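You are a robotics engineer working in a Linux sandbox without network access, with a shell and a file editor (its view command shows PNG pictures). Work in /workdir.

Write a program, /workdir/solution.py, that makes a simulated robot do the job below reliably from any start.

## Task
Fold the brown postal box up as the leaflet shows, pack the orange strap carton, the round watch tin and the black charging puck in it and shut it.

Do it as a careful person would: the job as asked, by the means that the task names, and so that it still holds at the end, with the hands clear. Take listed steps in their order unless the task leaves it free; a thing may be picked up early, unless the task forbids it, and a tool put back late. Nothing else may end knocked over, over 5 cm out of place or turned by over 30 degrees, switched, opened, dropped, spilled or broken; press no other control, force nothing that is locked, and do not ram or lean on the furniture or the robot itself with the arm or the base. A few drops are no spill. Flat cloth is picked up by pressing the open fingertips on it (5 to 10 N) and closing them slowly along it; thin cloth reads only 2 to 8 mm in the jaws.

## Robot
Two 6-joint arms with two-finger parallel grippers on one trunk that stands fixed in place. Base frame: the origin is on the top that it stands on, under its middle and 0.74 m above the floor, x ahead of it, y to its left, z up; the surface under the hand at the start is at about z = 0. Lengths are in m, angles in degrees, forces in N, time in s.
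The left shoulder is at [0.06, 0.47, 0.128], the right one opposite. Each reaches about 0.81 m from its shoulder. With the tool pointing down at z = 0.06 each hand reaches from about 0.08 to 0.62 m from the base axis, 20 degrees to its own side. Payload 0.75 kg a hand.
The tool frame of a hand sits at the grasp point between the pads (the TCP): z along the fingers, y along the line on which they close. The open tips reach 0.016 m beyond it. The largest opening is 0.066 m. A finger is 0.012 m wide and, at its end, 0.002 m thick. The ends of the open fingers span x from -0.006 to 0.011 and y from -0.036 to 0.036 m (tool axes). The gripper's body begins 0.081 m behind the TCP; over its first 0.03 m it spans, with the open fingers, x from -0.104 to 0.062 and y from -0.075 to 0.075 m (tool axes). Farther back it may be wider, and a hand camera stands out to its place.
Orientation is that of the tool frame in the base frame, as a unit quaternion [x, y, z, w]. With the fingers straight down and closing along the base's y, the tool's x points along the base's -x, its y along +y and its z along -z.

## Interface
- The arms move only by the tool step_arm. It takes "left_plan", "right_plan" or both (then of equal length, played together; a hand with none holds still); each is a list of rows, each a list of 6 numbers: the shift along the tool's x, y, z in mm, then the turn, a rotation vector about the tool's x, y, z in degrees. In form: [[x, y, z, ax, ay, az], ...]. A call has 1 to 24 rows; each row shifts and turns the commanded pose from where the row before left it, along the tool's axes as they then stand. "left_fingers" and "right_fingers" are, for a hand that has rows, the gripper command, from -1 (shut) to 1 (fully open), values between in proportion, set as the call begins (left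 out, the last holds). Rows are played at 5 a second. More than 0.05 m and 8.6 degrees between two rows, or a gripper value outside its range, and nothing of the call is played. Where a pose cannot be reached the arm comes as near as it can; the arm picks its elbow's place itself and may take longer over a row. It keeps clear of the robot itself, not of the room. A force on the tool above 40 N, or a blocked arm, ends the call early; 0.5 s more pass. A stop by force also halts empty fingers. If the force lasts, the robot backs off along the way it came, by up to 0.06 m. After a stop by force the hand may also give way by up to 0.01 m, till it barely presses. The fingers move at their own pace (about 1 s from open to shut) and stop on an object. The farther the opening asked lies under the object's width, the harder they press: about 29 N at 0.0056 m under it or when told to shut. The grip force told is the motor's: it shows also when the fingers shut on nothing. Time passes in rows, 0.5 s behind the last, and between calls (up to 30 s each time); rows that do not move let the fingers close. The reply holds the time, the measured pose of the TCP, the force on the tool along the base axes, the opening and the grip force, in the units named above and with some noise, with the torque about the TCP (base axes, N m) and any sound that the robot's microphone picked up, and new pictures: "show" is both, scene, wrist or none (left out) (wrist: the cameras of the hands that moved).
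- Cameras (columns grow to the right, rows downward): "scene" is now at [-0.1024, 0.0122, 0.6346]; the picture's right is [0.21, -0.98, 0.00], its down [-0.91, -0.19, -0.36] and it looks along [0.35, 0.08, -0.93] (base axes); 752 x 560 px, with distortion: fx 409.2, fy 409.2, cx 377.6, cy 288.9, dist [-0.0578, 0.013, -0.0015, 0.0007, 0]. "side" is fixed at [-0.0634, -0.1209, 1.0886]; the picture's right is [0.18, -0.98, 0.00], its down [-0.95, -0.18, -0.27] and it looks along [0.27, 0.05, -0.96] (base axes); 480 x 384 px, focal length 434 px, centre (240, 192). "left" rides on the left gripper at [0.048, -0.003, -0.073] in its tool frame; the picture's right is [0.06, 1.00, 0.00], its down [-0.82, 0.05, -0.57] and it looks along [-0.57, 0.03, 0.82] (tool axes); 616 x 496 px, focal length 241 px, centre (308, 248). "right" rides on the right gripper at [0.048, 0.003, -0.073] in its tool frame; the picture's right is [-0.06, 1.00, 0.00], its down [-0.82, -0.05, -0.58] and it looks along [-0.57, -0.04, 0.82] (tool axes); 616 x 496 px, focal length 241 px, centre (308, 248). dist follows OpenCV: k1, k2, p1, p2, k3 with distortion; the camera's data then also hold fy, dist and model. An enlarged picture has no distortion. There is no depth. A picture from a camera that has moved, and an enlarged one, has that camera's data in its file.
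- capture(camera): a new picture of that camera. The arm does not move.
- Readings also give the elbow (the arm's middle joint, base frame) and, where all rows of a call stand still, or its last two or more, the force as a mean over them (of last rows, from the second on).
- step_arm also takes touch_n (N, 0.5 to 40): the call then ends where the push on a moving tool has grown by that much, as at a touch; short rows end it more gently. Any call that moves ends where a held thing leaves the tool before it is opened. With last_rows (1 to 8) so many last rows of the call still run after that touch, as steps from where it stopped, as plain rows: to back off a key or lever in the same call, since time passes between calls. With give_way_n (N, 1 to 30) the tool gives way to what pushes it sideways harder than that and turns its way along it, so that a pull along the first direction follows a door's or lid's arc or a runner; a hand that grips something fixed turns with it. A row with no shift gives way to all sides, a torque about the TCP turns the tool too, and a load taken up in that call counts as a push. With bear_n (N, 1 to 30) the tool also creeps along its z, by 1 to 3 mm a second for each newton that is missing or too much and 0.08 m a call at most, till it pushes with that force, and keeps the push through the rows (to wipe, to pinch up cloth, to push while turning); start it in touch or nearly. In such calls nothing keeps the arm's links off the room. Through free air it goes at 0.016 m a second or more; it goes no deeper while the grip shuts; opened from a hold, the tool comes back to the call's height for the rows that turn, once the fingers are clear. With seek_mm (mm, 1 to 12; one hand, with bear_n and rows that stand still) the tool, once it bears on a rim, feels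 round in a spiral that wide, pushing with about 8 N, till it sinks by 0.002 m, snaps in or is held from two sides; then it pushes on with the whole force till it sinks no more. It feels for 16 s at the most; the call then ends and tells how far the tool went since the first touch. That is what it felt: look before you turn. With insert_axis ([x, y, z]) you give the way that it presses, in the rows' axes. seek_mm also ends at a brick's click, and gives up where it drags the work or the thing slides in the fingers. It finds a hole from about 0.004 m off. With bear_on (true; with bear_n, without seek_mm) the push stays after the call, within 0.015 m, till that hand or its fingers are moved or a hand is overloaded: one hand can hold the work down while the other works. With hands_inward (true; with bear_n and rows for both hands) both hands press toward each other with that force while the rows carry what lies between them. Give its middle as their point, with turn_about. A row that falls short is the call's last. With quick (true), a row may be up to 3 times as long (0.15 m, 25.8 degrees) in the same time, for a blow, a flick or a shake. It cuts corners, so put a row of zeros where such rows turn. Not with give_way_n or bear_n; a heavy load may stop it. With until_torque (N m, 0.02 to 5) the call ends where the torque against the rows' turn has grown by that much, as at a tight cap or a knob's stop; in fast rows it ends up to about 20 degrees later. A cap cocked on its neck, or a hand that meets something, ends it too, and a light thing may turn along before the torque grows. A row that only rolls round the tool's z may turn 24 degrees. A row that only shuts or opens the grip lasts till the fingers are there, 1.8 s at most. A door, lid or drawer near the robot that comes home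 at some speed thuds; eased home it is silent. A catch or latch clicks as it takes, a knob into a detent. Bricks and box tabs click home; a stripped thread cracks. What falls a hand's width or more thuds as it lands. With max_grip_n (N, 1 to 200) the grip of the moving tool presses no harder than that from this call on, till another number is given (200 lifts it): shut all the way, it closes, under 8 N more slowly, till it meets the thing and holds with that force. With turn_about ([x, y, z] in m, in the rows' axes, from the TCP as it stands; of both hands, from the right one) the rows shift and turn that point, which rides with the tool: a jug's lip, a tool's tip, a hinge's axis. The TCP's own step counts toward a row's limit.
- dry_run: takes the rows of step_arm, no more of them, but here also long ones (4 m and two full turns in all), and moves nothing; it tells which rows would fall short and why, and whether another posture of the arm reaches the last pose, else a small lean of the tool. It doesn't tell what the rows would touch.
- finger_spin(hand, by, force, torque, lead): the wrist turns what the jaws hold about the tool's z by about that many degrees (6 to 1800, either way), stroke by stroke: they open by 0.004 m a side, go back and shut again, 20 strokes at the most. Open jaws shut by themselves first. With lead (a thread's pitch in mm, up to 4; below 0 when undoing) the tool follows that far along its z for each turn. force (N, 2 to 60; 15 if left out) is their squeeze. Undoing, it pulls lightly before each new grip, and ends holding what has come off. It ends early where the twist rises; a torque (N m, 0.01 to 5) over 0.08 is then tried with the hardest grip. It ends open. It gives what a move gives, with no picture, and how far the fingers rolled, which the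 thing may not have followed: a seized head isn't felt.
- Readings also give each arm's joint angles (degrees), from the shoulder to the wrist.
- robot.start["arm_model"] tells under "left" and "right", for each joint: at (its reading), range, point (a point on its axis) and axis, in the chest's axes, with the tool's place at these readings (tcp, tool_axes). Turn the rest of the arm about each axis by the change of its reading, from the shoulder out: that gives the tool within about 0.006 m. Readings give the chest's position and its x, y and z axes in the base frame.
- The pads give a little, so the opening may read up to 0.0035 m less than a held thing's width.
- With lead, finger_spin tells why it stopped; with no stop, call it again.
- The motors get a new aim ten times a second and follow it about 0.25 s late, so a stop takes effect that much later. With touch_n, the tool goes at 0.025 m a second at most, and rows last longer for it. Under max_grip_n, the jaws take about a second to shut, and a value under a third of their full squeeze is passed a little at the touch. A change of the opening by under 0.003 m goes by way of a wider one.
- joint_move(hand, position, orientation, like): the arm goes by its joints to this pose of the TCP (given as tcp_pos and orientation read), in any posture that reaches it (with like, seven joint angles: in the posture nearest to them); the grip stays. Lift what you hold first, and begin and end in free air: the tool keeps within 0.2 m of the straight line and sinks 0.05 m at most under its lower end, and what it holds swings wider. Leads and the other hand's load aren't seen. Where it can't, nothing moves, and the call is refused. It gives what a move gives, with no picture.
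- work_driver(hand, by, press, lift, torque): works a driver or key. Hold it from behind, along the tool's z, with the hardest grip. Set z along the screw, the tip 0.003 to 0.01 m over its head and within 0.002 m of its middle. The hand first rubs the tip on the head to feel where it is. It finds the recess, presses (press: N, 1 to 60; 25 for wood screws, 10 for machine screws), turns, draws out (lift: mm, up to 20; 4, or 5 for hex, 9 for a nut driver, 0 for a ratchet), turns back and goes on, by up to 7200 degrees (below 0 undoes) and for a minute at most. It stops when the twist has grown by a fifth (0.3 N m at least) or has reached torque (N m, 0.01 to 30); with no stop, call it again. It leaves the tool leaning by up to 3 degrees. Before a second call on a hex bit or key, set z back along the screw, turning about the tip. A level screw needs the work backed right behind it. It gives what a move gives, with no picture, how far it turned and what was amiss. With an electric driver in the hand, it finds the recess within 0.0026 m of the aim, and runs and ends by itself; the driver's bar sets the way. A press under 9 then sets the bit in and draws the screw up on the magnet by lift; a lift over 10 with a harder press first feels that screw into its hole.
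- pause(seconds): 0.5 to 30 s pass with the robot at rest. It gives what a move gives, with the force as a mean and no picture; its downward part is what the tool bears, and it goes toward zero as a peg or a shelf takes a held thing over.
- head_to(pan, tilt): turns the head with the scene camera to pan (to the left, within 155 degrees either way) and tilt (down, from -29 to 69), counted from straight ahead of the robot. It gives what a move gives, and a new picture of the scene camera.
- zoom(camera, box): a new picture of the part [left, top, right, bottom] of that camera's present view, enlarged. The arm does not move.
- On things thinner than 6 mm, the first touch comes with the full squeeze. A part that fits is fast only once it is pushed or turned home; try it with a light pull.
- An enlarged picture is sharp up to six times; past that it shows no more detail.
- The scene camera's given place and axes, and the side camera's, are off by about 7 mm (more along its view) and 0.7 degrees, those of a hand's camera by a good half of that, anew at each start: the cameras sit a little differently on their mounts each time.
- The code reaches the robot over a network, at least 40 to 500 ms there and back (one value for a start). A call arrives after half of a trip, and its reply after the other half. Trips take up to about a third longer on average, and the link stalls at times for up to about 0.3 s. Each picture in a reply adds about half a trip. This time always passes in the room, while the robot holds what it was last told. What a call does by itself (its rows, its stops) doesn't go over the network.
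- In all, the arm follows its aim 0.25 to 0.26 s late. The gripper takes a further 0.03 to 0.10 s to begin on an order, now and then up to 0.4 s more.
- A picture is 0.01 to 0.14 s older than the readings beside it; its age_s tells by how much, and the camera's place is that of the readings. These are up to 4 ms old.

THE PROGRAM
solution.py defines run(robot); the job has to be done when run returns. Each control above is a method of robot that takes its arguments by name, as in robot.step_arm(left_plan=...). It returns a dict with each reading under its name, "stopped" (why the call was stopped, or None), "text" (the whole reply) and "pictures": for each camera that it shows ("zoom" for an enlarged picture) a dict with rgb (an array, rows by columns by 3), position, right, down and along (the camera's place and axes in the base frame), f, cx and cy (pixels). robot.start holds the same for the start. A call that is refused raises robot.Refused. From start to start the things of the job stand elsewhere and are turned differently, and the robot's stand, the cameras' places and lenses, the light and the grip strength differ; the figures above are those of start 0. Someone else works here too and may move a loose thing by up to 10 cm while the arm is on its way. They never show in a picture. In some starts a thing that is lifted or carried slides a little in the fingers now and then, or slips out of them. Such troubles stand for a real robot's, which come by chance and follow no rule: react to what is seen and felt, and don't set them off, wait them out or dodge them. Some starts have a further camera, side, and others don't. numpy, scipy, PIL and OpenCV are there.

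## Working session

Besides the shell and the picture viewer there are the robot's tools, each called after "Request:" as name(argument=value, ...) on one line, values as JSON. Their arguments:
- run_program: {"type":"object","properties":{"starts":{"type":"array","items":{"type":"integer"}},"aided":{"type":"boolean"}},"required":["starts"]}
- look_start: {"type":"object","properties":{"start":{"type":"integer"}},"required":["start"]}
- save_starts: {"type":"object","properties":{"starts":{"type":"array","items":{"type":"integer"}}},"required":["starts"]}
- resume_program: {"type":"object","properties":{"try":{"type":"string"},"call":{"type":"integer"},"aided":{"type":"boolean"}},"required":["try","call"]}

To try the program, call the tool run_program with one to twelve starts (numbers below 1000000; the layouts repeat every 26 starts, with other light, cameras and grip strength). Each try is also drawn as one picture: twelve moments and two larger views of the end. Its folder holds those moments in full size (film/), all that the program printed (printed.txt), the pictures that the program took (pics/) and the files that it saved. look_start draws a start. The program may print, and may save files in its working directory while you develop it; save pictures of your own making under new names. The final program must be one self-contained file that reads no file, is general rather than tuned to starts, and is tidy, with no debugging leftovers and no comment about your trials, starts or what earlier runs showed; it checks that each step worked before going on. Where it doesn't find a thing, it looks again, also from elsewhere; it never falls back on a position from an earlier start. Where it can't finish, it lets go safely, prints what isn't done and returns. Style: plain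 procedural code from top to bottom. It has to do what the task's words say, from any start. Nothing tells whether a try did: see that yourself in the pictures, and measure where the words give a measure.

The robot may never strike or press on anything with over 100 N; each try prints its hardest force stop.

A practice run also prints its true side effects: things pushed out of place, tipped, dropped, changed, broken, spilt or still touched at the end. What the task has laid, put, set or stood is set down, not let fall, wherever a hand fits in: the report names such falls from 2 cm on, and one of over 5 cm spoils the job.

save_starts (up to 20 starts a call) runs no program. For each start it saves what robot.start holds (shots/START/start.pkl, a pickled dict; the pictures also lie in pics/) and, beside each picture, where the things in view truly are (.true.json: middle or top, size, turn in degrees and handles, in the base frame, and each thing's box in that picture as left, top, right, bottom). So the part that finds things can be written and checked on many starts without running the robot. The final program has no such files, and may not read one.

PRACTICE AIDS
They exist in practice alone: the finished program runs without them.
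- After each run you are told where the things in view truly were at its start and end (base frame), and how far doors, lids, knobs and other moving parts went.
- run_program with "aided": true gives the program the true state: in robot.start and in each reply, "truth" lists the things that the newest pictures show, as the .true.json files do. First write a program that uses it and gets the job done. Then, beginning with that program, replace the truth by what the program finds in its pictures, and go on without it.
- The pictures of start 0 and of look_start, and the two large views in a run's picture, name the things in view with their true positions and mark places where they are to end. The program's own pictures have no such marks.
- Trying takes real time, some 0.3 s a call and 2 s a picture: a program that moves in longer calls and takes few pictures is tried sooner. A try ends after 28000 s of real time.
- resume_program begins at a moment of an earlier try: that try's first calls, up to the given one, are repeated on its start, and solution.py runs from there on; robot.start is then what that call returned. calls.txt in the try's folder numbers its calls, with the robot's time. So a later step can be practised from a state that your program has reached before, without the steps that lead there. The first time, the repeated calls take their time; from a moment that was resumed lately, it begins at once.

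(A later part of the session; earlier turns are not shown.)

```bash
cd /workdir; cat src/20_calib.py src/30_box.py
```

```text
# ---------------------------------------------------------------- cameras

def camera_pose(picture):
    u, _, v = np.linalg.svd(np.stack([picture['right'], picture['down'], picture['along']], 1))
    return pose(np.array(picture['position']) * 1000, u @ v)


def pixels(picture, points):
    """Pixels of points that are given in the camera's frame."""
    depth = np.maximum(points[..., 2], 1)
    x, y = points[..., 0] / depth, points[..., 1] / depth
    if picture.get('dist') is not None:
        k1, k2, p1, p2, k3 = picture['dist']
        r = np.minimum(x * x + y * y, 3)
        gain = 1 + r * (k1 + r * (k2 + r * k3))
        x, y = x * gain + 2 * p1 * x * y + p2 * (r + 2 * x * x), y * gain + p1 * (r + 2 * y * y) + 2 * p2 * x * y
    return np.stack([picture['cx'] + picture['f'] * x, picture['cy'] + picture['f'] * y], -1)


def sample(image, uv):
    return map_coordinates(image, [uv[..., 1], uv[..., 0]], order=1, mode='nearest')


def in_view(picture, points, margin=5):
    uv, (height, width) = pixels(picture, points), picture['rgb'].shape[:2]
    return (points[..., 2] > 25) & (uv.min(-1) > margin) & (uv[..., 0] < width - margin) & (uv[..., 1] < height - margin)


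def edge_normals(picture, T, points, along, outward):
    """Pixels of points on edges, and there the edges' outward normals in the picture."""
    uv = pixels(picture, apply(T, points))
    tangent = pixels(picture, apply(T, points + along * .5)) - uv
    normal = tangent[:, ::-1] * [1, -1] / (np.linalg.norm(tangent, axis=1)[:, None] + 1e-9)
    return uv, normal * np.sign((normal * (pixels(picture, apply(T, points + outward * .5)) - uv)).sum(1))[:, None]


def strongest(steps, slope, allowed, least):
    """For each row of slopes the place of its best peak, and whether there is one."""
    score = slope * allowed * np.exp(-.5 * (steps / steps[-1] / 1.2) ** 2)
    i, k = np.arange(len(score)), np.clip(score.argmax(1), 1, len(steps) - 2)
    before, peak, after = slope[i, k - 1], slope[i, k], slope[i, k + 1]
    place = steps[k] + .25 * (before - after) / np.minimum(before - 2 * peak + after, -1e-6)
    return place, (score[i, k] > least) & (peak >= before) & (peak >= after)


def top_view(picture, camera, xs, ys, height):
    """The picture laid onto the level plane at that height; rows run along x, columns along y."""
    grid = np.stack([*np.meshgrid(xs, ys, indexing='ij'), np.full((len(xs), len(ys)), height)], -1)
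    uv = pixels(picture, apply(inv(camera), grid)).astype(np.float32)
    return cv2.remap(picture['rgb'], uv[..., 0], uv[..., 1], cv2.INTER_LINEAR).astype(np.float32)


# ---------------------------------------------------------------- the flat blank, and calibration on it

HALF_OUTLINE = [
    [(0, -172.3), (30.2, -172.3), (31.7, -175.3), (64, -175.3), (65.5, -172.3), (80.6, -172.3), (84, -126.5), (84, -119.7)],
    [(89.7, -127.9), (122.6, -127.9), (132.6, -108.2), (132.6, -68.3)], [(134.3, -68.3), (134.3, 68.3)],
    [(132.5, 68.3), (132.5, 104.4), (122.5, 124), (89.7, 124)],
    [(88, 128.3), (93, 131.5), (100, 138), (108, 147.5), (115, 158), (121.6, 170.2), (121.6, 230.1), (82, 244.6),
     (82, 252.6), (77, 252.6), (65.1, 291.6), (0, 291.6)]]
SLOT = [(29.3, -67.1), (29.3, -62.4), (66, -62.4), (66, -67.1), (29.3, -67.1)]
FINGER_EDGES = [(8.7, 16), (-1.6, 16), (-6.7, -14)]  # x, z round the end of a finger's inner face
THICK = 3


def points_along(line, gap):
    """Points on a polyline, away from its corners, and its direction at each."""
    points, along = [], []
    for a, b in zip(np.array(line, float), np.array(line[1:], float)):
        length = np.linalg.norm(b - a)
        count = int(max(1, (length - 3) // gap)) if length >= 7 else 0
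        points += [a + (b - a) / length * (1.5 + (k + .5) / count * (length - 3)) for k in range(count)]
        along += [(b - a) / length] * count
    return np.array(points), np.array(along)


def fit_blank(picture, T, reaches):
    """The flat blank's pose in the camera's frame, from the guess T; and the edge points that agree with it."""
    points, along = map(np.vstack, zip(*[points_along(line, 4) for line in HALF_OUTLINE + [SLOT]]))
    points = np.c_[np.vstack([points, points * [-1, 1]]), np.full(2 * len(points), THICK)]
    along = np.c_[np.vstack([along, along * [1, -1]]), np.zeros(len(points))]
    rgb = picture['rgb'].astype(float)
    warmth, light = gaussian_filter(rgb[..., 0] - rgb[..., 2], .6), rgb.mean(2)
    for reach in reaches:
        uv, normal = edge_normals(picture, T, points, along, np.cross(along, Z))
        seen = in_view(picture, apply(T, points))
        if seen.sum() < 30:
            return T, 0, 0
        steps = np.arange(-reach - 5, reach + 5.1, .5)
        lines = uv[:, None] + normal[:, None] * steps[:, None]
        warm, bright = sample(warmth, lines), sample(light, lines)
        card = max(np.percentile(warm[seen], 80), 1)
        on_card = warm[:, 4:-16] > .6 * card
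        no_finger = bright[:, 20:] > .4 * np.percentile(bright[seen], 70)
        place, found = strongest(steps[10:-10], warm[:, 8:-12] - warm[:, 12:-8], on_card & no_finger, .2 * card)
        found &= seen
        hits = (uv + normal * place[:, None])[found]

        def misfit(x):
            across = ((pixels(picture, apply(twist(x) @ T, points[found])) - hits) * normal[found]).sum(1)
            return np.r_[across, x[:3] * .004 * reach, x[3:] * .01 * reach]
        fit = least_squares(misfit, np.zeros(6), loss='cauchy', f_scale=max(.4, reach / 6))
        T = twist(fit.x) @ T
    return T, int((abs(fit.fun[:-6]) < .7).sum()), int(found.sum())


def find_blank(picture):
    """The flat blank's pose in the base frame as the head camera shows it, or None."""
    cell, camera = 4, camera_pose(picture)
    xs, ys = np.arange(-250, 700, cell), np.arange(-560, 560, cell)
    view = top_view(picture, camera, xs, ys, THICK)
    warmth = np.clip((view[..., 0] - view[..., 2]) / (view.sum(2) + 40), 0, .2)
    half = np.vstack(HALF_OUTLINE)
    outline = np.c_[np.vstack([half, half[::-1] * [-1, 1]]), np.zeros(2 * len(half))]
    best = (-np.inf, None)
    for yaw in range(0, 360, 3):
        shape = np.zeros((161, 161), np.uint8)
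        cv2.fillPoly(shape, [np.round((outline @ Rz(yaw).T)[:, 1::-1] / cell + 80).astype(np.int32)], 1)
        rim = cv2.dilate(shape, np.ones((9, 9))) - shape
        score = cv2.matchTemplate(warmth, (shape / shape.sum() - rim / rim.sum()).astype(np.float32), cv2.TM_CCORR)
        i, j = np.unravel_index(score.argmax(), score.shape)
        best = max(best, (score[i, j], flat_pose(xs[i + 80], ys[j + 80], yaw)), key=lambda b: b[0])
    seen, agree, _ = fit_blank(picture, inv(camera) @ best[1], (10, 6, 3, 3))
    return on_table(camera, seen) if agree >= 150 else None


def on_table(camera, seen):
    """A pose seen by the camera, moved along the line of sight onto the table."""
    middle = camera @ seen
    ray = apply(middle, [0, 0, THICK]) - camera[:3, 3]
    x, y, _ = camera[:3, 3] + ray * (THICK - camera[2, 3]) / ray[2]
    return flat_pose(x, y, yaw_of(middle))


def fit_mount(pictures, mount):
    """Where a hand's camera sits on its tool, from the open fingers' edges in its pictures."""
    line, along = points_along(FINGER_EDGES, 1.5)
    points = np.array([[x, s * OPEN / 2, z] for s in (-1, 1) for x, z in line])
    along = np.array([[x, 0, z] for s in (-1, 1) for x, z in along])
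    inward = np.array([[0, -s, 0] for s in (-1, 1) for _ in line])
    picture, light = pictures[0], gaussian_filter(np.mean([p['rgb'].mean(2) for p in pictures], 0), .6)
    shift = np.zeros(6)
    for reach in (30, 15, 8, 4, 3):
        uv, normal = edge_normals(picture, inv(mount @ twist(shift)), points, along, inward)
        steps = np.arange(-reach - 5, reach + 5.1, .5)
        bright = sample(light, uv[:, None] + normal[:, None] * steps[:, None])
        dark = bright[:, 4:-16] < .5 * np.percentile(bright, 90)
        place, found = strongest(steps[10:-10], bright[:, 12:-8] - bright[:, 8:-12], dark, 12)
        hits = (uv + normal * place[:, None])[found]

        def misfit(x):
            across = ((pixels(picture, apply(inv(mount @ twist(x)), points[found])) - hits) * normal[found]).sum(1)
            return np.r_[across, x[:3] * .02, x[3:] * 1.5]
        shift = least_squares(misfit, shift, loss='soft_l1', f_scale=.4).x
    return mount @ twist(shift)


def fit_arms(views, box):
    """The joints' offsets, the cameras' turn about the fingertips and the blank's pose that explain the views."""
    def mount(hand, x):
        return pose(TIP) @ twist(np.r_[x[6:9], x[9:12]]) @ pose(-TIP) @ W.arm[hand].mount

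    def misfit(x):
        errors, own = [], {hand: x[3 + 12 * i:15 + 12 * i] for i, hand in enumerate(HANDS)}
        for hand, q, seen in views:
            by_joints = forward(hand, q + own[hand][:6])
            by_camera = box @ flat_pose(*x[:3]) @ inv(seen) @ inv(mount(hand, own[hand]))
            errors.append(np.r_[apply(by_joints, TIP) - apply(by_camera, TIP),
                                4 * rotvec(by_joints[:3, :3] @ by_camera[:3, :3].T)])
        prior = [1, 1, 1, .3, .3, .3, 3, 3, 3, 2, 2, 2]
        return np.r_[np.ravel(errors), x[:3] * [.1, .1, 1], x[3:] * np.tile(prior, 2)]
    fit = least_squares(misfit, np.zeros(27), loss='soft_l1', f_scale=1)
    for i, hand in enumerate(HANDS):
        own = fit.x[3 + 12 * i:15 + 12 * i]
        W.arm[hand].offset, W.arm[hand].mount = own[:6], mount(hand, own)
        W.arm[hand].goal.T = forward(hand, W.arm[hand].q + own[:6])
    return box @ flat_pose(*fit.x[:3]), np.sqrt(np.mean(fit.fun[:-27] ** 2))


def look_for_blank():
    """Find the flat blank with the head camera, turning the head if need be; leaves the head looking ahead."""
    for pan in (0, 0, 25, -25):
        W.reply = W.robot.head_to(pan=pan, tilt=68)
        box = find_blank(W.reply['pictures']['scene'])
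        if box is not None:
            if pan:
                W.reply = W.robot.head_to(pan=0, tilt=68)
            return box
    raise Failed('the flat box was not found')


def calibrate():
    """Both hands look at the flat blank from several poses; that fixes the arms' and the cameras' errors."""
    looks = [(190, 120, 150, 60, 10, 0), (150, 110, 100, 100, 25, 45), (200, 100, 80, 75, 40, 0),
             (210, 120, 100, 60, 25, -45), (170, 130, 120, 110, 5, -30), (180, 90, 70, 85, 20, 10)]
    for _ in range(3):
        W.box = look_for_blank()
        middle = apply(W.box, [0, 40, 0])[1]
        views, pictures = [], {hand: [] for hand in HANDS}
        for x, y, z, azimuth, tilt, roll in looks:
            go({hand: [at([x, middle + s * y, z], aim(-s * azimuth, tilt, s * roll), frame=np.eye(4))]
                for hand, s in zip(HANDS, (1, -1))}, speed=30, spin=7, grip={hand: OPEN for hand in HANDS}, wait=1)
            for hand in HANDS:
                picture = W.robot.capture(camera=hand)['pictures'][hand]
                pictures[hand].append(picture)
                W.arm[hand].mount = inv(read_pose(W.reply, hand)) @ camera_pose(picture)
                guess = inv(true_pose(hand) @ W.arm[hand].mount) @ W.box
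                seen, agree, found = fit_blank(picture, guess, (40, 30, 20, 12, 6, 3, 3))
                if agree > max(70, .8 * found):
                    views.append((hand, read_joints(W.reply, hand), seen))
        go({hand: [shifted(hand, [0, 0, 50]), home(hand)] for hand in HANDS}, speed=35, spin=7)
        for hand in HANDS:
            W.arm[hand].mount = fit_mount(pictures[hand], W.arm[hand].mount)
        picture = W.robot.capture(camera='scene')['pictures']['scene']
        seen, agree, _ = fit_blank(picture, inv(camera_pose(picture)) @ W.box, (6, 3, 3))
        moved = np.linalg.norm(on_table(camera_pose(picture), seen) - W.box)
        if min(sum(view[0] == hand for view in views) for hand in HANDS) < 4 or agree < 150 or moved > 5:
            continue
        W.box, error = fit_arms(views, W.box)
        if error < 1.2:
            W.scene, W.head = picture, W.box @ inv(seen)
            return
    raise Failed('the arms could not be calibrated on the flat box')


# ---------------------------------------------------------------- the box's model

def mirrored(half):
    return half + [(-x, y) for x, y in half[::-1]]


def make_panels():
    """Each panel's parent, a point on its hinge, the way it extends from there, and its outline when flat."""
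    panels = {
        'floor': (None, None, None, mirrored([(86.5, -71.5), (86.5, 71.5)])),
        'front': ('floor', (0, -71.5), -Y, mirrored([(87.8, -119.7), (87.8, -71.5)])),
        'top': ('front', (0, -119.7), -Y, mirrored([(84, -126.5), (84, -119.7)])),
        'inner': ('top', (0, -126.5), -Y, mirrored([(80.6, -172.3), (84, -126.5)])),
        'back': ('floor', (0, 71.5), Y, mirrored([(86.4, 71.5), (86.4, 119.5)])),
        'lid': ('back', (0, 119.5), Y, mirrored([(82, 119.5), (82, 252.6)])),
        'flap': ('lid', (0, 252.6), Y, mirrored([(77, 252.6), (65.1, 291.6)]))}
    for s in (-1, 1):
        for name, parent, hinge, way, outline in [
                ('side', 'floor', (86.5, 0), s * X, [(86.5, -68.3), (134.3, -68.3), (134.3, 68.3), (86.5, 68.3)]),
                ('front ear', ('side', s), (86.5, -68.3), -Y, [(89.7, -68.3)] + HALF_OUTLINE[1]),
                ('back ear', ('side', s), (86.5, 68.3), Y, HALF_OUTLINE[3] + [(89.7, 68.3)]),
                ('wing', 'lid', (81.7, 200), s * X, [(81.7, 126)] + HALF_OUTLINE[4][:8])]:
            panels[name, s] = (parent, (s * hinge[0], hinge[1]), way, [(s * x, y) for x, y in outline])
    return panels


PANELS = make_panels()
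# a frame on each hinge of the flat box: the panel lies along -x and folds up about y
HINGES = {name: pose([*point, THICK / 2], np.stack([-way, np.cross(way, Z), Z], 1))
          for name, (parent, point, way, _) in PANELS.items() if parent}
TABS = [[(s * x, y) for x, y in HALF_OUTLINE[0][1:5]] for s in (-1, 1)]
SLABS = [(name, np.array([[x, y, z] for z in (0, THICK) for x, y in outline]))
         for name, outline in [(name, panel[3]) for name, panel in PANELS.items()] + [('inner', tab) for tab in TABS]]


@lru_cache(maxsize=999)
def hinge_turn(name, angle):
    return HINGES[name] @ pose([0, 0, 0], Ry(angle)) @ inv(HINGES[name])


def folded(name, angles):
    """What takes a panel's points from their flat places to their folded ones, in the box frame."""
    return np.eye(4) if name == 'floor' else folded(PANELS[name][0], angles) @ hinge_turn(name, angles[name])


def hinge_frame(name):
    """The hinge's frame as it now stands in the base frame, fixed to the panel's parent."""
    return W.box @ folded(PANELS[name][0], W.angle) @ HINGES[name]


def width_of(name):
    """From a panel's hinge to its free edge; the wall top counts as one with the inner wall."""
    outline = np.array([[x, y, 0] for x, y in PANELS['inner' if name == 'top' else name][3]])
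    return -apply(inv(HINGES[name]), outline)[:, 0].min()


# ---------------------------------------------------------------- following the box with the head camera

def zoom_on(points, margin):
    """An enlarged picture of these points from the head camera, with the camera's calibrated pose."""
    uv, (height, width) = pixels(W.scene, apply(inv(W.head), points)), W.scene['rgb'].shape[:2]
    box = np.clip(np.r_[uv.min(0) - margin, uv.max(0) + margin], 0, [width, height] * 2)
    picture = W.robot.zoom(camera='scene', box=[int(v) for v in box])['pictures']['zoom']
    return picture, W.head @ inv(camera_pose(W.scene)) @ camera_pose(picture)


def card_maps(picture):
    """How much warmer than the table each pixel is; and a vote from -1 for the table to 1 for card, lit or not."""
    rgb = cv2.GaussianBlur(picture['rgb'].astype(np.float32), (0, 0), .8)
    ratio = np.log((rgb[..., 0] + 6) / (rgb[..., 2] + 6))
    table = np.percentile(ratio[rgb.mean(2) > .6 * np.median(rgb)], 15)
    card = np.median(ratio[ratio > min(table + .3, ratio.max() - .01)])
    return rgb[..., 0] - np.exp(table) * rgb[..., 2], np.clip((ratio - table) / (card - table) * 3 - 1.5, -1, 1)


def silhouette(picture, T, angles):
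    """The pixels that the box covers, when T is its pose in the camera's frame."""
    mask = np.zeros(picture['rgb'].shape[:2], np.uint8)
    for name, corners in SLABS:
        uv = pixels(picture, apply(T @ folded(name, angles), corners))
        cv2.fillConvexPoly(mask, cv2.convexHull(np.round(uv * 16).astype(np.int32)), 1, shift=4)
    return mask


def slab_edges():
    """For each slab, points on the rims of both its faces, and the rim's direction at each."""
    edges = []
    for name, corners in SLABS:
        rims = [points_along(np.vstack([face, face[:1]]), 3) for face in np.split(corners, 2)]
        points, along = (np.vstack([rim[i].reshape(-1, 3) for rim in rims]) for i in (0, 1))
        edges.append((name, np.stack([points, points + along])))
    return edges


EDGES = slab_edges()


def rim_pixels(picture, T, angles):
    return pixels(picture, np.hstack([apply(T @ folded(name, angles), points) for name, points in EDGES]))


def fit_outline(picture, camera, maps, box, angles, free, reaches):
    """The box's pose and free angles that lay its silhouette on the card's edges; and the share that agrees."""
    warmth, vote = maps
    for reach in reaches:
        T = inv(camera) @ box
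        mask, (uv, ahead) = silhouette(picture, T, angles), rim_pixels(picture, T, angles)
        normal = (ahead - uv)[:, ::-1] * [1, -1] / (np.linalg.norm(ahead - uv, axis=1)[:, None] + 1e-9)
        inside = [sample(mask.astype(float), uv + normal * step) for step in (-1.6, 1.6)]
        normal *= np.sign(inside[0] - inside[1])[:, None]
        rim = (abs(inside[0] - inside[1]) > .8) & (uv.min(1) > reach + 5) & (mask.shape[::-1] - uv > reach + 5).all(1)
        if rim.sum() < 60:
            return box, angles, 0
        steps = np.arange(-reach - 5, reach + 5.1, .5)
        lines = uv[rim, None] + normal[rim, None] * steps[:, None]
        warm, card = sample(warmth, lines), sample(vote, lines)
        step_down = (card[:, 4:-16] > 0) & (card[:, 17:-3] < 0)
        slope = (warm[:, 8:-12] - warm[:, 12:-8]) / np.maximum(warm[:, 4:-16], 8)
        place, found = strongest(steps[10:-10], slope, step_down, .15)
        used = np.flatnonzero(rim)[found]
        hits = uv[used] + normal[used] * place[found, None]

        def state(x):
            return box @ flat_pose(*x[:3]), angles | {name: angles[name] + change for name, change in zip(free, x[3:])}

        def misfit(x):
            moved, bent = state(x)
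            across = ((rim_pixels(picture, inv(camera) @ moved, bent)[0, used] - hits) * normal[used]).sum(1)
            return np.r_[across, .1 * x]
        fit = least_squares(misfit, np.zeros(3 + len(free)), loss='cauchy', f_scale=max(.5, reach / 5))
        box, angles = state(fit.x)
    return box, angles, (abs(fit.fun[:len(used)]) < 1.6 * picture['f'] / T[2, 3]).sum() / rim.sum()


def by_cut_edge(picture, vote, T, angles, name, low, high):
    """The angle at which the dark cut edge of an upright panel is seen; against other card it has no silhouette."""
    light = np.log(picture['rgb'].mean(2).astype(np.float32) + 10)
    dark = cv2.GaussianBlur(cv2.morphologyEx(light, cv2.MORPH_BLACKHAT, np.ones((5, 5))) * (vote > -.5), (0, 0), 1)
    outline = np.array(PANELS[name][3])
    edge = outline[abs(outline[:, 0]) > abs(outline[:, 0]).max() - .5]
    points = np.c_[np.linspace(edge[0], edge[-1], 40)[6:-2], np.full(32, THICK / 2)]
    return max(range(low, high), key=lambda angle: np.mean(np.sqrt(sample(
        dark, pixels(picture, apply(T @ folded(name, angles | {name: angle}), points))))))


def track(picture, camera, box, angles, ranges):
    """Search for the box's pose and for the angles within their ranges, first by overlap and then by edges."""
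    maps = card_maps(picture)

    def overlap(box, angles):
        return maps[1][silhouette(picture, inv(camera) @ box, angles) > 0].sum()

    def slide(box, steps):
        for step in steps:
            for _ in range(10):
                moves = [box @ flat_pose(*move) for move in step * np.vstack([np.zeros(3), np.eye(3), -np.eye(3)]) * [1, 1, .4]]
                best = np.argmax([overlap(moved, angles) for moved in moves])
                box = moves[best]
                if best == 0:
                    break
        return box
    box, _, _ = fit_outline(picture, camera, maps, slide(box, (16, 8, 4, 2)), angles, [], (8, 4))
    if ranges:
        grid = product(*[np.linspace(*limits, 30 // len(ranges)) for limits in ranges.values()])
        angles = max((angles | dict(zip(ranges, values)) for values in grid), key=lambda bent: overlap(box, bent))
    box, angles, share = fit_outline(picture, camera, maps, slide(box, (4, 2)), angles, list(ranges), (8, 5, 3))
    for name, (low, high) in ranges.items():
        if name[0] in ('front ear', 'back ear') or name[0] in ('side', 'wing') and angles[name] > 55:
            low = low if 'ear' in name[0] else 50
            angles = angles | {name: by_cut_edge(picture, maps[1], inv(camera) @ box, angles, name, low, high)}
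    return box, angles, share


def look(ranges=None):
    """Bring the box's pose up to date, and the angles that are named with the range in which they may lie."""
    for margin in (35, 60, 150, 60, 35):
        corners = np.vstack([apply(W.box @ folded(name, W.angle), corners) for name, corners in SLABS])
        box, angles, share = track(*zoom_on(corners, margin), W.box, W.angle, ranges or {})
        moved = np.linalg.norm(box[:3, 3] - W.box[:3, 3])
        if share > .5:
            W.box, W.angle = box, angles
            if moved < 25:
                return
    raise Failed('the box does not look as it should')
```

```bash
cd /workdir; cat src/50_pack.py src/60_shut.py src/70_run.py
```

```text
# ---------------------------------------------------------------- finding the goods

# each good's size, its place across the box (counted toward the robot), and the least score of a match
GOODS = {'strap carton': SimpleNamespace(length=92, width=26, height=18, place=5.5, least=.7),
         'watch tin': SimpleNamespace(length=55, width=55, height=20, place=-42, least=.58),
         'charging puck': SimpleNamespace(length=42, width=42, height=17, place=47.5, least=.75)}
# the round goods' tops: radius, and red, green and blue there
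RINGS = {'watch tin': [(0, 110, 110, 110), (4, 62, 62, 62), (8.5, 45, 45, 45), (12, 135, 130, 128), (15.5, 100, 65, 62),
                       (17.5, 110, 80, 76), (20, 165, 165, 165), (25, 160, 160, 160)],
         'charging puck': [(0, 140, 140, 140), (14, 140, 140, 140), (17, 50, 50, 50), (20.5, 45, 45, 45)]}


def shade_and_redness(rgb):
    red, green = np.log(rgb[..., 0] + 15), np.log(rgb[..., 1] + 15)
    return np.dstack([green, 3 * (red - green)])


def top_face(name, yaw, cell):
    """A pattern of the good's top in the top view, and the mask within which it counts."""
    half = (GOODS[name].length / 2 + 7) // cell
    reach = np.arange(-half, half + 1) * cell
    x, y = np.moveaxis(np.stack(np.meshgrid(reach, reach, indexing='ij'), -1) @ Rz(yaw)[:2, :2], -1, 0)
    if name in RINGS:
        radii, *colours = np.transpose(RINGS[name])
        pattern = shade_and_redness(np.dstack([np.interp(np.hypot(x, y), radii, colour) for colour in colours]))
        mask = np.hypot(x, y) < radii[-1]
    else:
        outside = np.maximum(abs(x) - GOODS[name].length / 2, abs(y) - GOODS[name].width / 2)
        pattern, mask = np.interp(outside, (-1.5, 1.5), (1, 0)), outside < 6
    return pattern.astype(np.float32), mask.astype(np.float32)


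def match_good(name, picture, camera, middle, reach, cell, yaws):
    """The best match for a good's top within reach of that point: its score, x, y and yaw."""
    xs, ys = (np.arange(m - r, m + r, cell) for m, r in zip(middle, np.add(reach, GOODS[name].length / 2 + 7)))
    view = top_view(picture, camera, xs, ys, THICK + GOODS[name].height)
    if name in RINGS:
        feature = shade_and_redness(cv2.GaussianBlur(view, (0, 0), 1 / cell))
    else:
        orange = view[..., 0] / 255 * np.clip(2.7 - 6 * (view[..., 2] + 8) / (view[..., 0] + 8), 0, 1)
        feature = cv2.morphologyEx(orange, cv2.MORPH_CLOSE, np.ones((2 * int(6 / cell) + 1,) * 2))
    feature[::2] += .08  # a ripple, so that plain ground matches nothing
    best = (0, *middle, 0)
    for yaw in [0] if name in RINGS else yaws:
        pattern, mask = top_face(name, yaw, cell)
        score = np.nan_to_num(cv2.matchTemplate(feature, pattern, cv2.TM_CCOEFF_NORMED, mask=mask))
        i, j = np.unravel_index(score.argmax(), score.shape)
        best = max(best, (score[i, j], xs[i + len(mask) // 2], ys[j + len(mask) // 2], yaw))
    return best


def locate(name, picture, camera, middle=(200, 0), reach=(260, 520)):
    """The good's pose in the base frame, or None."""
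    _, x, y, yaw = match_good(name, picture, camera, middle, reach, 2, range(0, 180, 6))
    score, x, y, yaw = match_good(name, picture, camera, (x, y), (5, 5), .5, np.arange(yaw - 5, yaw + 6))
    note('  locate', name, '%.2f' % score, x, y, yaw)
    return flat_pose(x, y, yaw) if score > GOODS[name].least else None


def hand_view(hand):
    return W.robot.capture(camera=hand)['pictures'][hand], true_pose(hand) @ W.arm[hand].mount


def find_good(name):
    """Look for a good with the head camera, and failing that from above with the hands' cameras."""
    good = locate(name, W.robot.capture(camera='scene')['pictures']['scene'], W.head)
    for hand, x, y in (W.front, 150, 290), (W.front, 260, 170), (W.back, 150, 290):
        if good is None:
            side = 1 if hand == 'left' else -1
            go({hand: [at([x, y * side, 230], aim(-60 * side, -25), frame=np.eye(4))]}, speed=30, spin=8, wait=1)
            good = locate(name, *hand_view(hand))
            rest(hand, rise=0)
    if good is None:
        raise Failed(f'the {name} was not found')
    return good


# ---------------------------------------------------------------- packing

LEAN = -12        # the hand leans away from its camera's side, which keeps that off the robot
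GRASP, CARRY = 7.5, 68  # height of the fingertips at a good, and on the way over the walls


def cylinder(x, y, radius, heights):
    return np.array([[x + radius * c, y + radius * s, z] for c, s in zip(*cos_sin(np.arange(0, 360, 10))) for z in heights])


def obstacles(others):
    """Points on the box's edges, the other goods, the robot's post and the arm's own base."""
    points = [apply(W.box @ folded(name, W.angle), rim[0]) for name, rim in EDGES]
    for name, good in others.items():
        size = GOODS[name]
        points += [cylinder(*apply(good, X * along)[:2], size.width / 2, [THICK + size.height])
                   for along in np.linspace(-.5, .5, 7) * (size.length - size.width)]
    return np.vstack(points + [cylinder(0, 0, 55, range(0, 300, 10)), cylinder(*W.shoulder[W.front][:2], 75, range(20, 200, 10))])


def room(goal, width, points):
    """How far the hand at that waypoint keeps from the points."""
    x, y, z = apply(inv(goal.T), points).T
    depth = TIP[2] - z
    fingers = np.max([-depth, abs(x - TIP[0]) - 5 - .17 * depth, .85 * (abs(y) - width / 2 - 2 - .62 * depth), depth - 97], 0)
    body = np.max([81 - depth, x - 62, np.maximum(-104 - x, np.minimum(-35 - x, 101 - depth)), abs(y) - 55], 0)
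    return min(fingers.min(), body.min())


def over(good, azimuth, height, force=(0, 0, 0)):
    """The fingertips at that height over a good, so that the leaning fingers cross its middle."""
    R = aim(azimuth, LEAN)
    return at(good[:3, 3] + height * Z + R[:, 2] * [7, 7, 0], R, TIP, force, np.eye(4))


def grasps(name, good, others):
    """The hand's azimuths that fit the good, the roomiest and most direct ones first."""
    ahead, points = -45 * W.side, obstacles(others)
    turns = range(-110, 111, 20) if name in RINGS else [wrap(yaw_of(good) + half - ahead) for half in (0, 180)]
    return sorted([ahead + t for t in turns if abs(t) < 115],
                  key=lambda a: abs(a - ahead) / 50 - min(room(over(good, a, GRASP), min(GOODS[name].width + 16, OPEN), points), 12))


def holds(name):
    return -6 < opening(W.front) - GOODS[name].width < 3 and W.reply[W.front + '_finger_force'] > 8


def pick_up(name, good, azimuth):
    """Hover over a good, look at it again from close by, and grip it. Returns its pose and the hand's azimuth."""
    hand = W.front
    go({hand: [over(good, azimuth, 130), over(good, azimuth, 55)]}, speed=25, spin=8,
       grip={hand: min(GOODS[name].width + 16, OPEN)}, wait=1)
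    seen = locate(name, *hand_view(hand), good[:2, 3], (14, 14))
    swing = 0 if seen is None else wrap(2 * (yaw_of(seen) - yaw_of(good))) / 2
    if seen is None or abs(swing) > 15:
        raise Failed(f'the {name} has been moved')
    azimuth += swing
    go({hand: [over(seen, azimuth, 32)]}, speed=8)
    settle(hand)
    go({hand: [over(seen, azimuth, GRASP)]}, speed=5, wait=1)
    note('  at', name, miss(hand))
    if miss(hand)[2] > 5:
        raise Failed(f'the fingers did not get down beside the {name}')
    set_grip(hand, 0)
    go({hand: [over(seen, azimuth, 38)]}, speed=8)
    if not holds(name):
        raise Failed(f'the {name} was not gripped')
    return seen, azimuth


def set_down(name, place, azimuth):
    """Lower the held good onto its place, let go of it, and rise."""
    hand = W.front
    go({hand: [over(place, azimuth, CARRY)]}, speed=15)
    settle(hand)
    go({hand: [over(place, azimuth, 30)]}, speed=7)
    settle(hand, within=1.5)
    go({hand: [over(place, azimuth, GRASP - 1, -2 * Z)]}, speed=4, wait=1)
    note('  down', name, miss(hand), opening(hand))
    if miss(hand)[2] > 11:
        raise Failed(f'the {name} did not get down to its place')
    go({hand: [over(place, azimuth, GRASP - 1)]}, grip={hand: min(GOODS[name].width + 10, OPEN)}, wait=3)
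    go({hand: [over(place, azimuth, 45)]}, speed=8)
    rest(hand)


def place_for(name):
    """Where the good belongs, and the hand's azimuth there: the carton lengthwise in the middle, a round good on each side."""
    place = W.box @ flat_pose(GOODS[name].place * W.side, 0 if name not in RINGS else 12, 90)
    return place, wrap(yaw_of(W.box) + (90 + 90 * W.side if name in RINGS else 90))


def is_inside(name, good, margin):
    size, T = GOODS[name], inv(W.box) @ good
    reach = [size.width / 2] * 2 if name in RINGS else abs(T[:2, :2]) @ [size.length / 2, size.width / 2]
    return (abs(T[:2, 3]) + reach < np.add([73, 53], margin)).all()


def pack(name, others):
    """Put a good in its place in the box; one that was moved or has slipped is looked for anew. Returns its pose."""
    for attempt in range(7):
        look()
        good, (place, turned) = find_good(name), place_for(name)
        off = inv(W.box) @ good - inv(W.box) @ place
        if is_inside(name, good, 3) and (abs(off[0, 3]) < 4.5 or attempt > 3):
            return good
        options = grasps(name, good, others)
        azimuth = options[attempt // 2 % len(options)]
        try:
            good, azimuth = pick_up(name, good, azimuth)
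            way = place[:3, 3] - good[:3, 3]
            near = pose(way * max(0, 1 - 200 / np.linalg.norm(way))) @ good
            go({W.front: [over(near, azimuth, 38), over(near, azimuth, CARRY)]}, speed=15)
            set_down(name, place, turned)
        except Failed as trouble:
            print(f'Packing the {name} again: {trouble}')
            if holds(name):
                go({W.front: [shifted(W.front, Z * (CARRY - apply(true_pose(W.front), TIP)[2]))]}, speed=8)
                set_down(name, good, azimuth)
            let_go()
    raise Failed(f'the {name} could not be packed')


def pack_goods():
    goods = {name: find_good(name) for name in GOODS}
    for _ in range(2):
        for name in GOODS:
            goods[name] = pack(name, {other: good for other, good in goods.items() if other != name})
        look()
        if all(is_inside(name, find_good(name), 5) for name in GOODS):
            return
    raise Failed('the goods do not all lie in the box')


# ---------------------------------------------------------------- shutting

def on_lid(back, lid, push, radius=88, tilt=45):
    """A waypoint with the fingertips on the lid's outer face, or, while the lid is low, the fingers under its end."""
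    frame, R = folded('lid', {'back': back, 'lid': lid}), Ry(-15 * W.side) @ aim(away(W.back), tilt)
    if back + lid < 100 - tilt:
        under = 133 - radius
        return at(apply(frame, (0, 253.5, 0)), R, (-1.6 - .17 * under, 0, 16 - under), frame[:3, 2] * push)
    corner = CORNER if back + lid > 180 - tilt else (-1.6, 0, 16)
    return at(apply(frame, (0, 119.5 + radius, 0)), R, corner, frame[:3, 2] * push)


def on_ridge(tilt, height=0, force=(0, 0, 0), y=-67.5):
    return at((0, y, 51 + height), Ry(-15 * W.side) @ aim(away(W.front), tilt, 180), (-1.6, 0, 16), force)


def shut_lid():
    """One hand swings the lid over; the other holds the front wall, and its fingers guide the flap in like a shoehorn."""
    hand, holder = W.back, W.front
    back, lid = W.angle['back'], W.angle['lid']
    start = on_lid(back - 7, lid, 0)
    above = SimpleNamespace(T=pose(W.box[:3, 1] * 30 + 90 * Z) @ start.T, point=start.point, force=start.force)
    beside = SimpleNamespace(T=pose(W.box[:3, 1] * 12) @ start.T, point=start.point, force=start.force)
    go({hand: [above, beside], holder: [on_ridge(45, 90), on_ridge(45, 10)]}, speed=25, spin=8, grip={hand: 0, holder: 0})
    settle(holder)
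    go({holder: [on_ridge(45), on_ridge(45, 0, -23 * Z), on_ridge(45, 0, 5 * Y - 23 * Z)]}, speed=4)
    go({hand: [start] + [on_lid(b, lid, 2.5) for b in np.linspace(back, 89, 9)]}, speed=12)
    go({hand: [on_lid(89, a, 4) for a in np.linspace(lid, 35, 5)]}, speed=10)
    for a, radius in (44, 75), (52, 62), (60, 55):
        go({hand: [on_lid(89, a, 6, radius)]}, speed=4)
        trace(hand, 'lid%d' % a)
    for tilt, a, push in (45, 62, 9), (35, 61, 13), (25, 60, 13), (12, 62, 13), (12, 68, 15), (12, 74, 15):
        go({holder: [on_ridge(tilt, 0, 6 * Y - 20 * Z)], hand: [on_lid(89, a, push, 55)]}, speed=3, spin=3)
        trace(hand, 'tilt%d lid%d %s %s' % (tilt, a, W.reply[hand + '_wrist_force'], W.reply[holder + '_wrist_force']))
    go({hand: [on_lid(89, 78, 7, 55)]}, speed=3)
    trace(hand, 'eased')
    go({holder: [on_ridge(12, 0, -6 * Z), on_ridge(15, 2, y=-72), on_ridge(25, 15, y=-90)]}, speed=4)
    rest(holder)
    trace(hand, 'free')
    for push in range(20):
        go({hand: [on_lid(89, 90, push, 55)]}, speed=2)
        trace(hand, 'push %.1f' % push)
        if miss(hand)[2] < .3:
            break
    play({hand: [[0.] * 6] * 40})
    lift_off(hand)


# ---------------------------------------------------------------- the job, step by step

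def bring(name, least, ranges, step, tries=3):
    """Repeat a step, which is told the attempt's number, until the head camera shows the panel at that angle."""
    for attempt in range(tries):
        if W.angle[name] >= least:
            return
        try:
            step(attempt)
        except Stopped as trouble:
            print('Letting go to try again:', trouble)
            let_go()
        look(ranges)
    if W.angle[name] < least:
        raise Failed(f'the panel {name} stays at {W.angle[name]:.0f} degrees')


def prepare():
    calibrate()
    W.side = 1 if W.box[1, 1] < 0 else -1
    W.front, W.back = HANDS[::W.side]
    W.angle = {name: 0 for name in HINGES}


def fold_sides():
    """The far wall first, with the blank close to the robot; then the near one, with the blank clear of the post."""
    for side, x, swing, along in (-W.side, 135, 0, 0), (W.side, 188, -3, -32 * W.side):
        name = 'side', side

        def step(attempt):
            slide_box(box_place(x, -82, swing), -145, 16 if attempt else 9)
            if W.angle[name] < 20:
                pry_up(W.back, name, along, attempt)
            else:
                crease(W.back, name, 138, along)
        bring(name, 76, {name: (0, 95)}, step, 8)


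def fold_ears(end, hand, holder, spot, tilt):
    names = [(end + ' ear', side) for side in (-W.side, W.side)]

    def step(_):
        hold(holder, spot, tilt)
        for name in names:
            if W.angle[name] < 76:
                twist_ear(hand, name, 148)
        rest(hand)
        lift_off(holder)
    for name in names:
        bring(name, 76, {name: (0, 98) for name in names}, step)


def fold_front_ears():
    fold_ears('front', W.front, W.back, (0, 130, THICK), 25)


def fold_front_wall():
    def lift_edge(attempt):
        slide_box(box_place(185, -86, -2), -20, 20)
        pry_up(W.back, 'inner', 0, attempt, most=42, inside=4.5)
    bring('inner', 29, {'inner': (0, 70)}, lift_edge, 6)
    bring('front', 30, {'front': (0, 70)}, lambda _: raise_front())


def fold_inner_wall():
    bring('top', 45, {'front': (0, 60), 'top': (0, 85)}, lambda _: curl_top())
    bring('front', 80, {'front': (0, 92)}, lambda _: roll_in(), 2)
    seat_tabs()


def fold_back_ears():
    fold_ears('back', W.back, W.front, (0, -68, 52), 42)


def fold_back_wall():
    def lift_edge(attempt):
        carry_box(box_place(162, 14), 16 if attempt else 9)
        pry_up(W.back, 'flap', 0, attempt)
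    bring('flap', 20, {'flap': (0, 70)}, lift_edge, 5)
    bring('back', 25, {'back': (0, 60), 'lid': (-5, 25), 'flap': (-5, 40)}, lambda _: raise_back())


def fold_wings_and_flap():
    names = [('wing', side) for side in (-W.side, W.side)]
    for name in names:
        def step(_):
            hold(W.front, (-30 * W.side, 4, THICK), 23)
            twist_wing(name[1], 153)
            rest(W.back)
            lift_off(W.front)
        bring(name, 83, {name: (0, 95), 'back': (20, 50), 'flap': (-25, 20)}, step)
    bring('flap', 55, {'back': (10, 55), 'lid': (-5, 20), 'flap': (-10, 85)}, lambda _: twist_flap(120))


def shut_box():
    bring('lid', 80, {'back': (20, 90), 'lid': (0, 93)}, lambda _: shut_lid())


STEPS = [('find the flat box', prepare), ('fold up the side walls', fold_sides), ('turn in the front ears', fold_front_ears),
         ('raise the front wall', fold_front_wall), ('roll in the inner wall', fold_inner_wall),
         ('turn in the back ears', fold_back_ears), ('raise the back wall', fold_back_wall),
         ("fold the lid's wings and flap", fold_wings_and_flap), ('pack the goods', pack_goods), ('shut the lid', shut_box)]


def do(step):
    """After a stop that the step itself could not deal with, let go and take it up once more."""
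    try:
        step()
    except Stopped as trouble:
        print('Letting go to try again:', trouble)
        let_go()
        step()


def run(robot):
    done = 0
    try:
        wake(robot)
        for _, step in STEPS:
            do(step)
            done += 1
        print('The box is folded, packed and shut.')
    except (Failed, robot.Refused) as trouble:
        print(f'Stopped, as {trouble}. Not done:', ', '.join(what for what, _ in STEPS[done:]))
        let_go()
```

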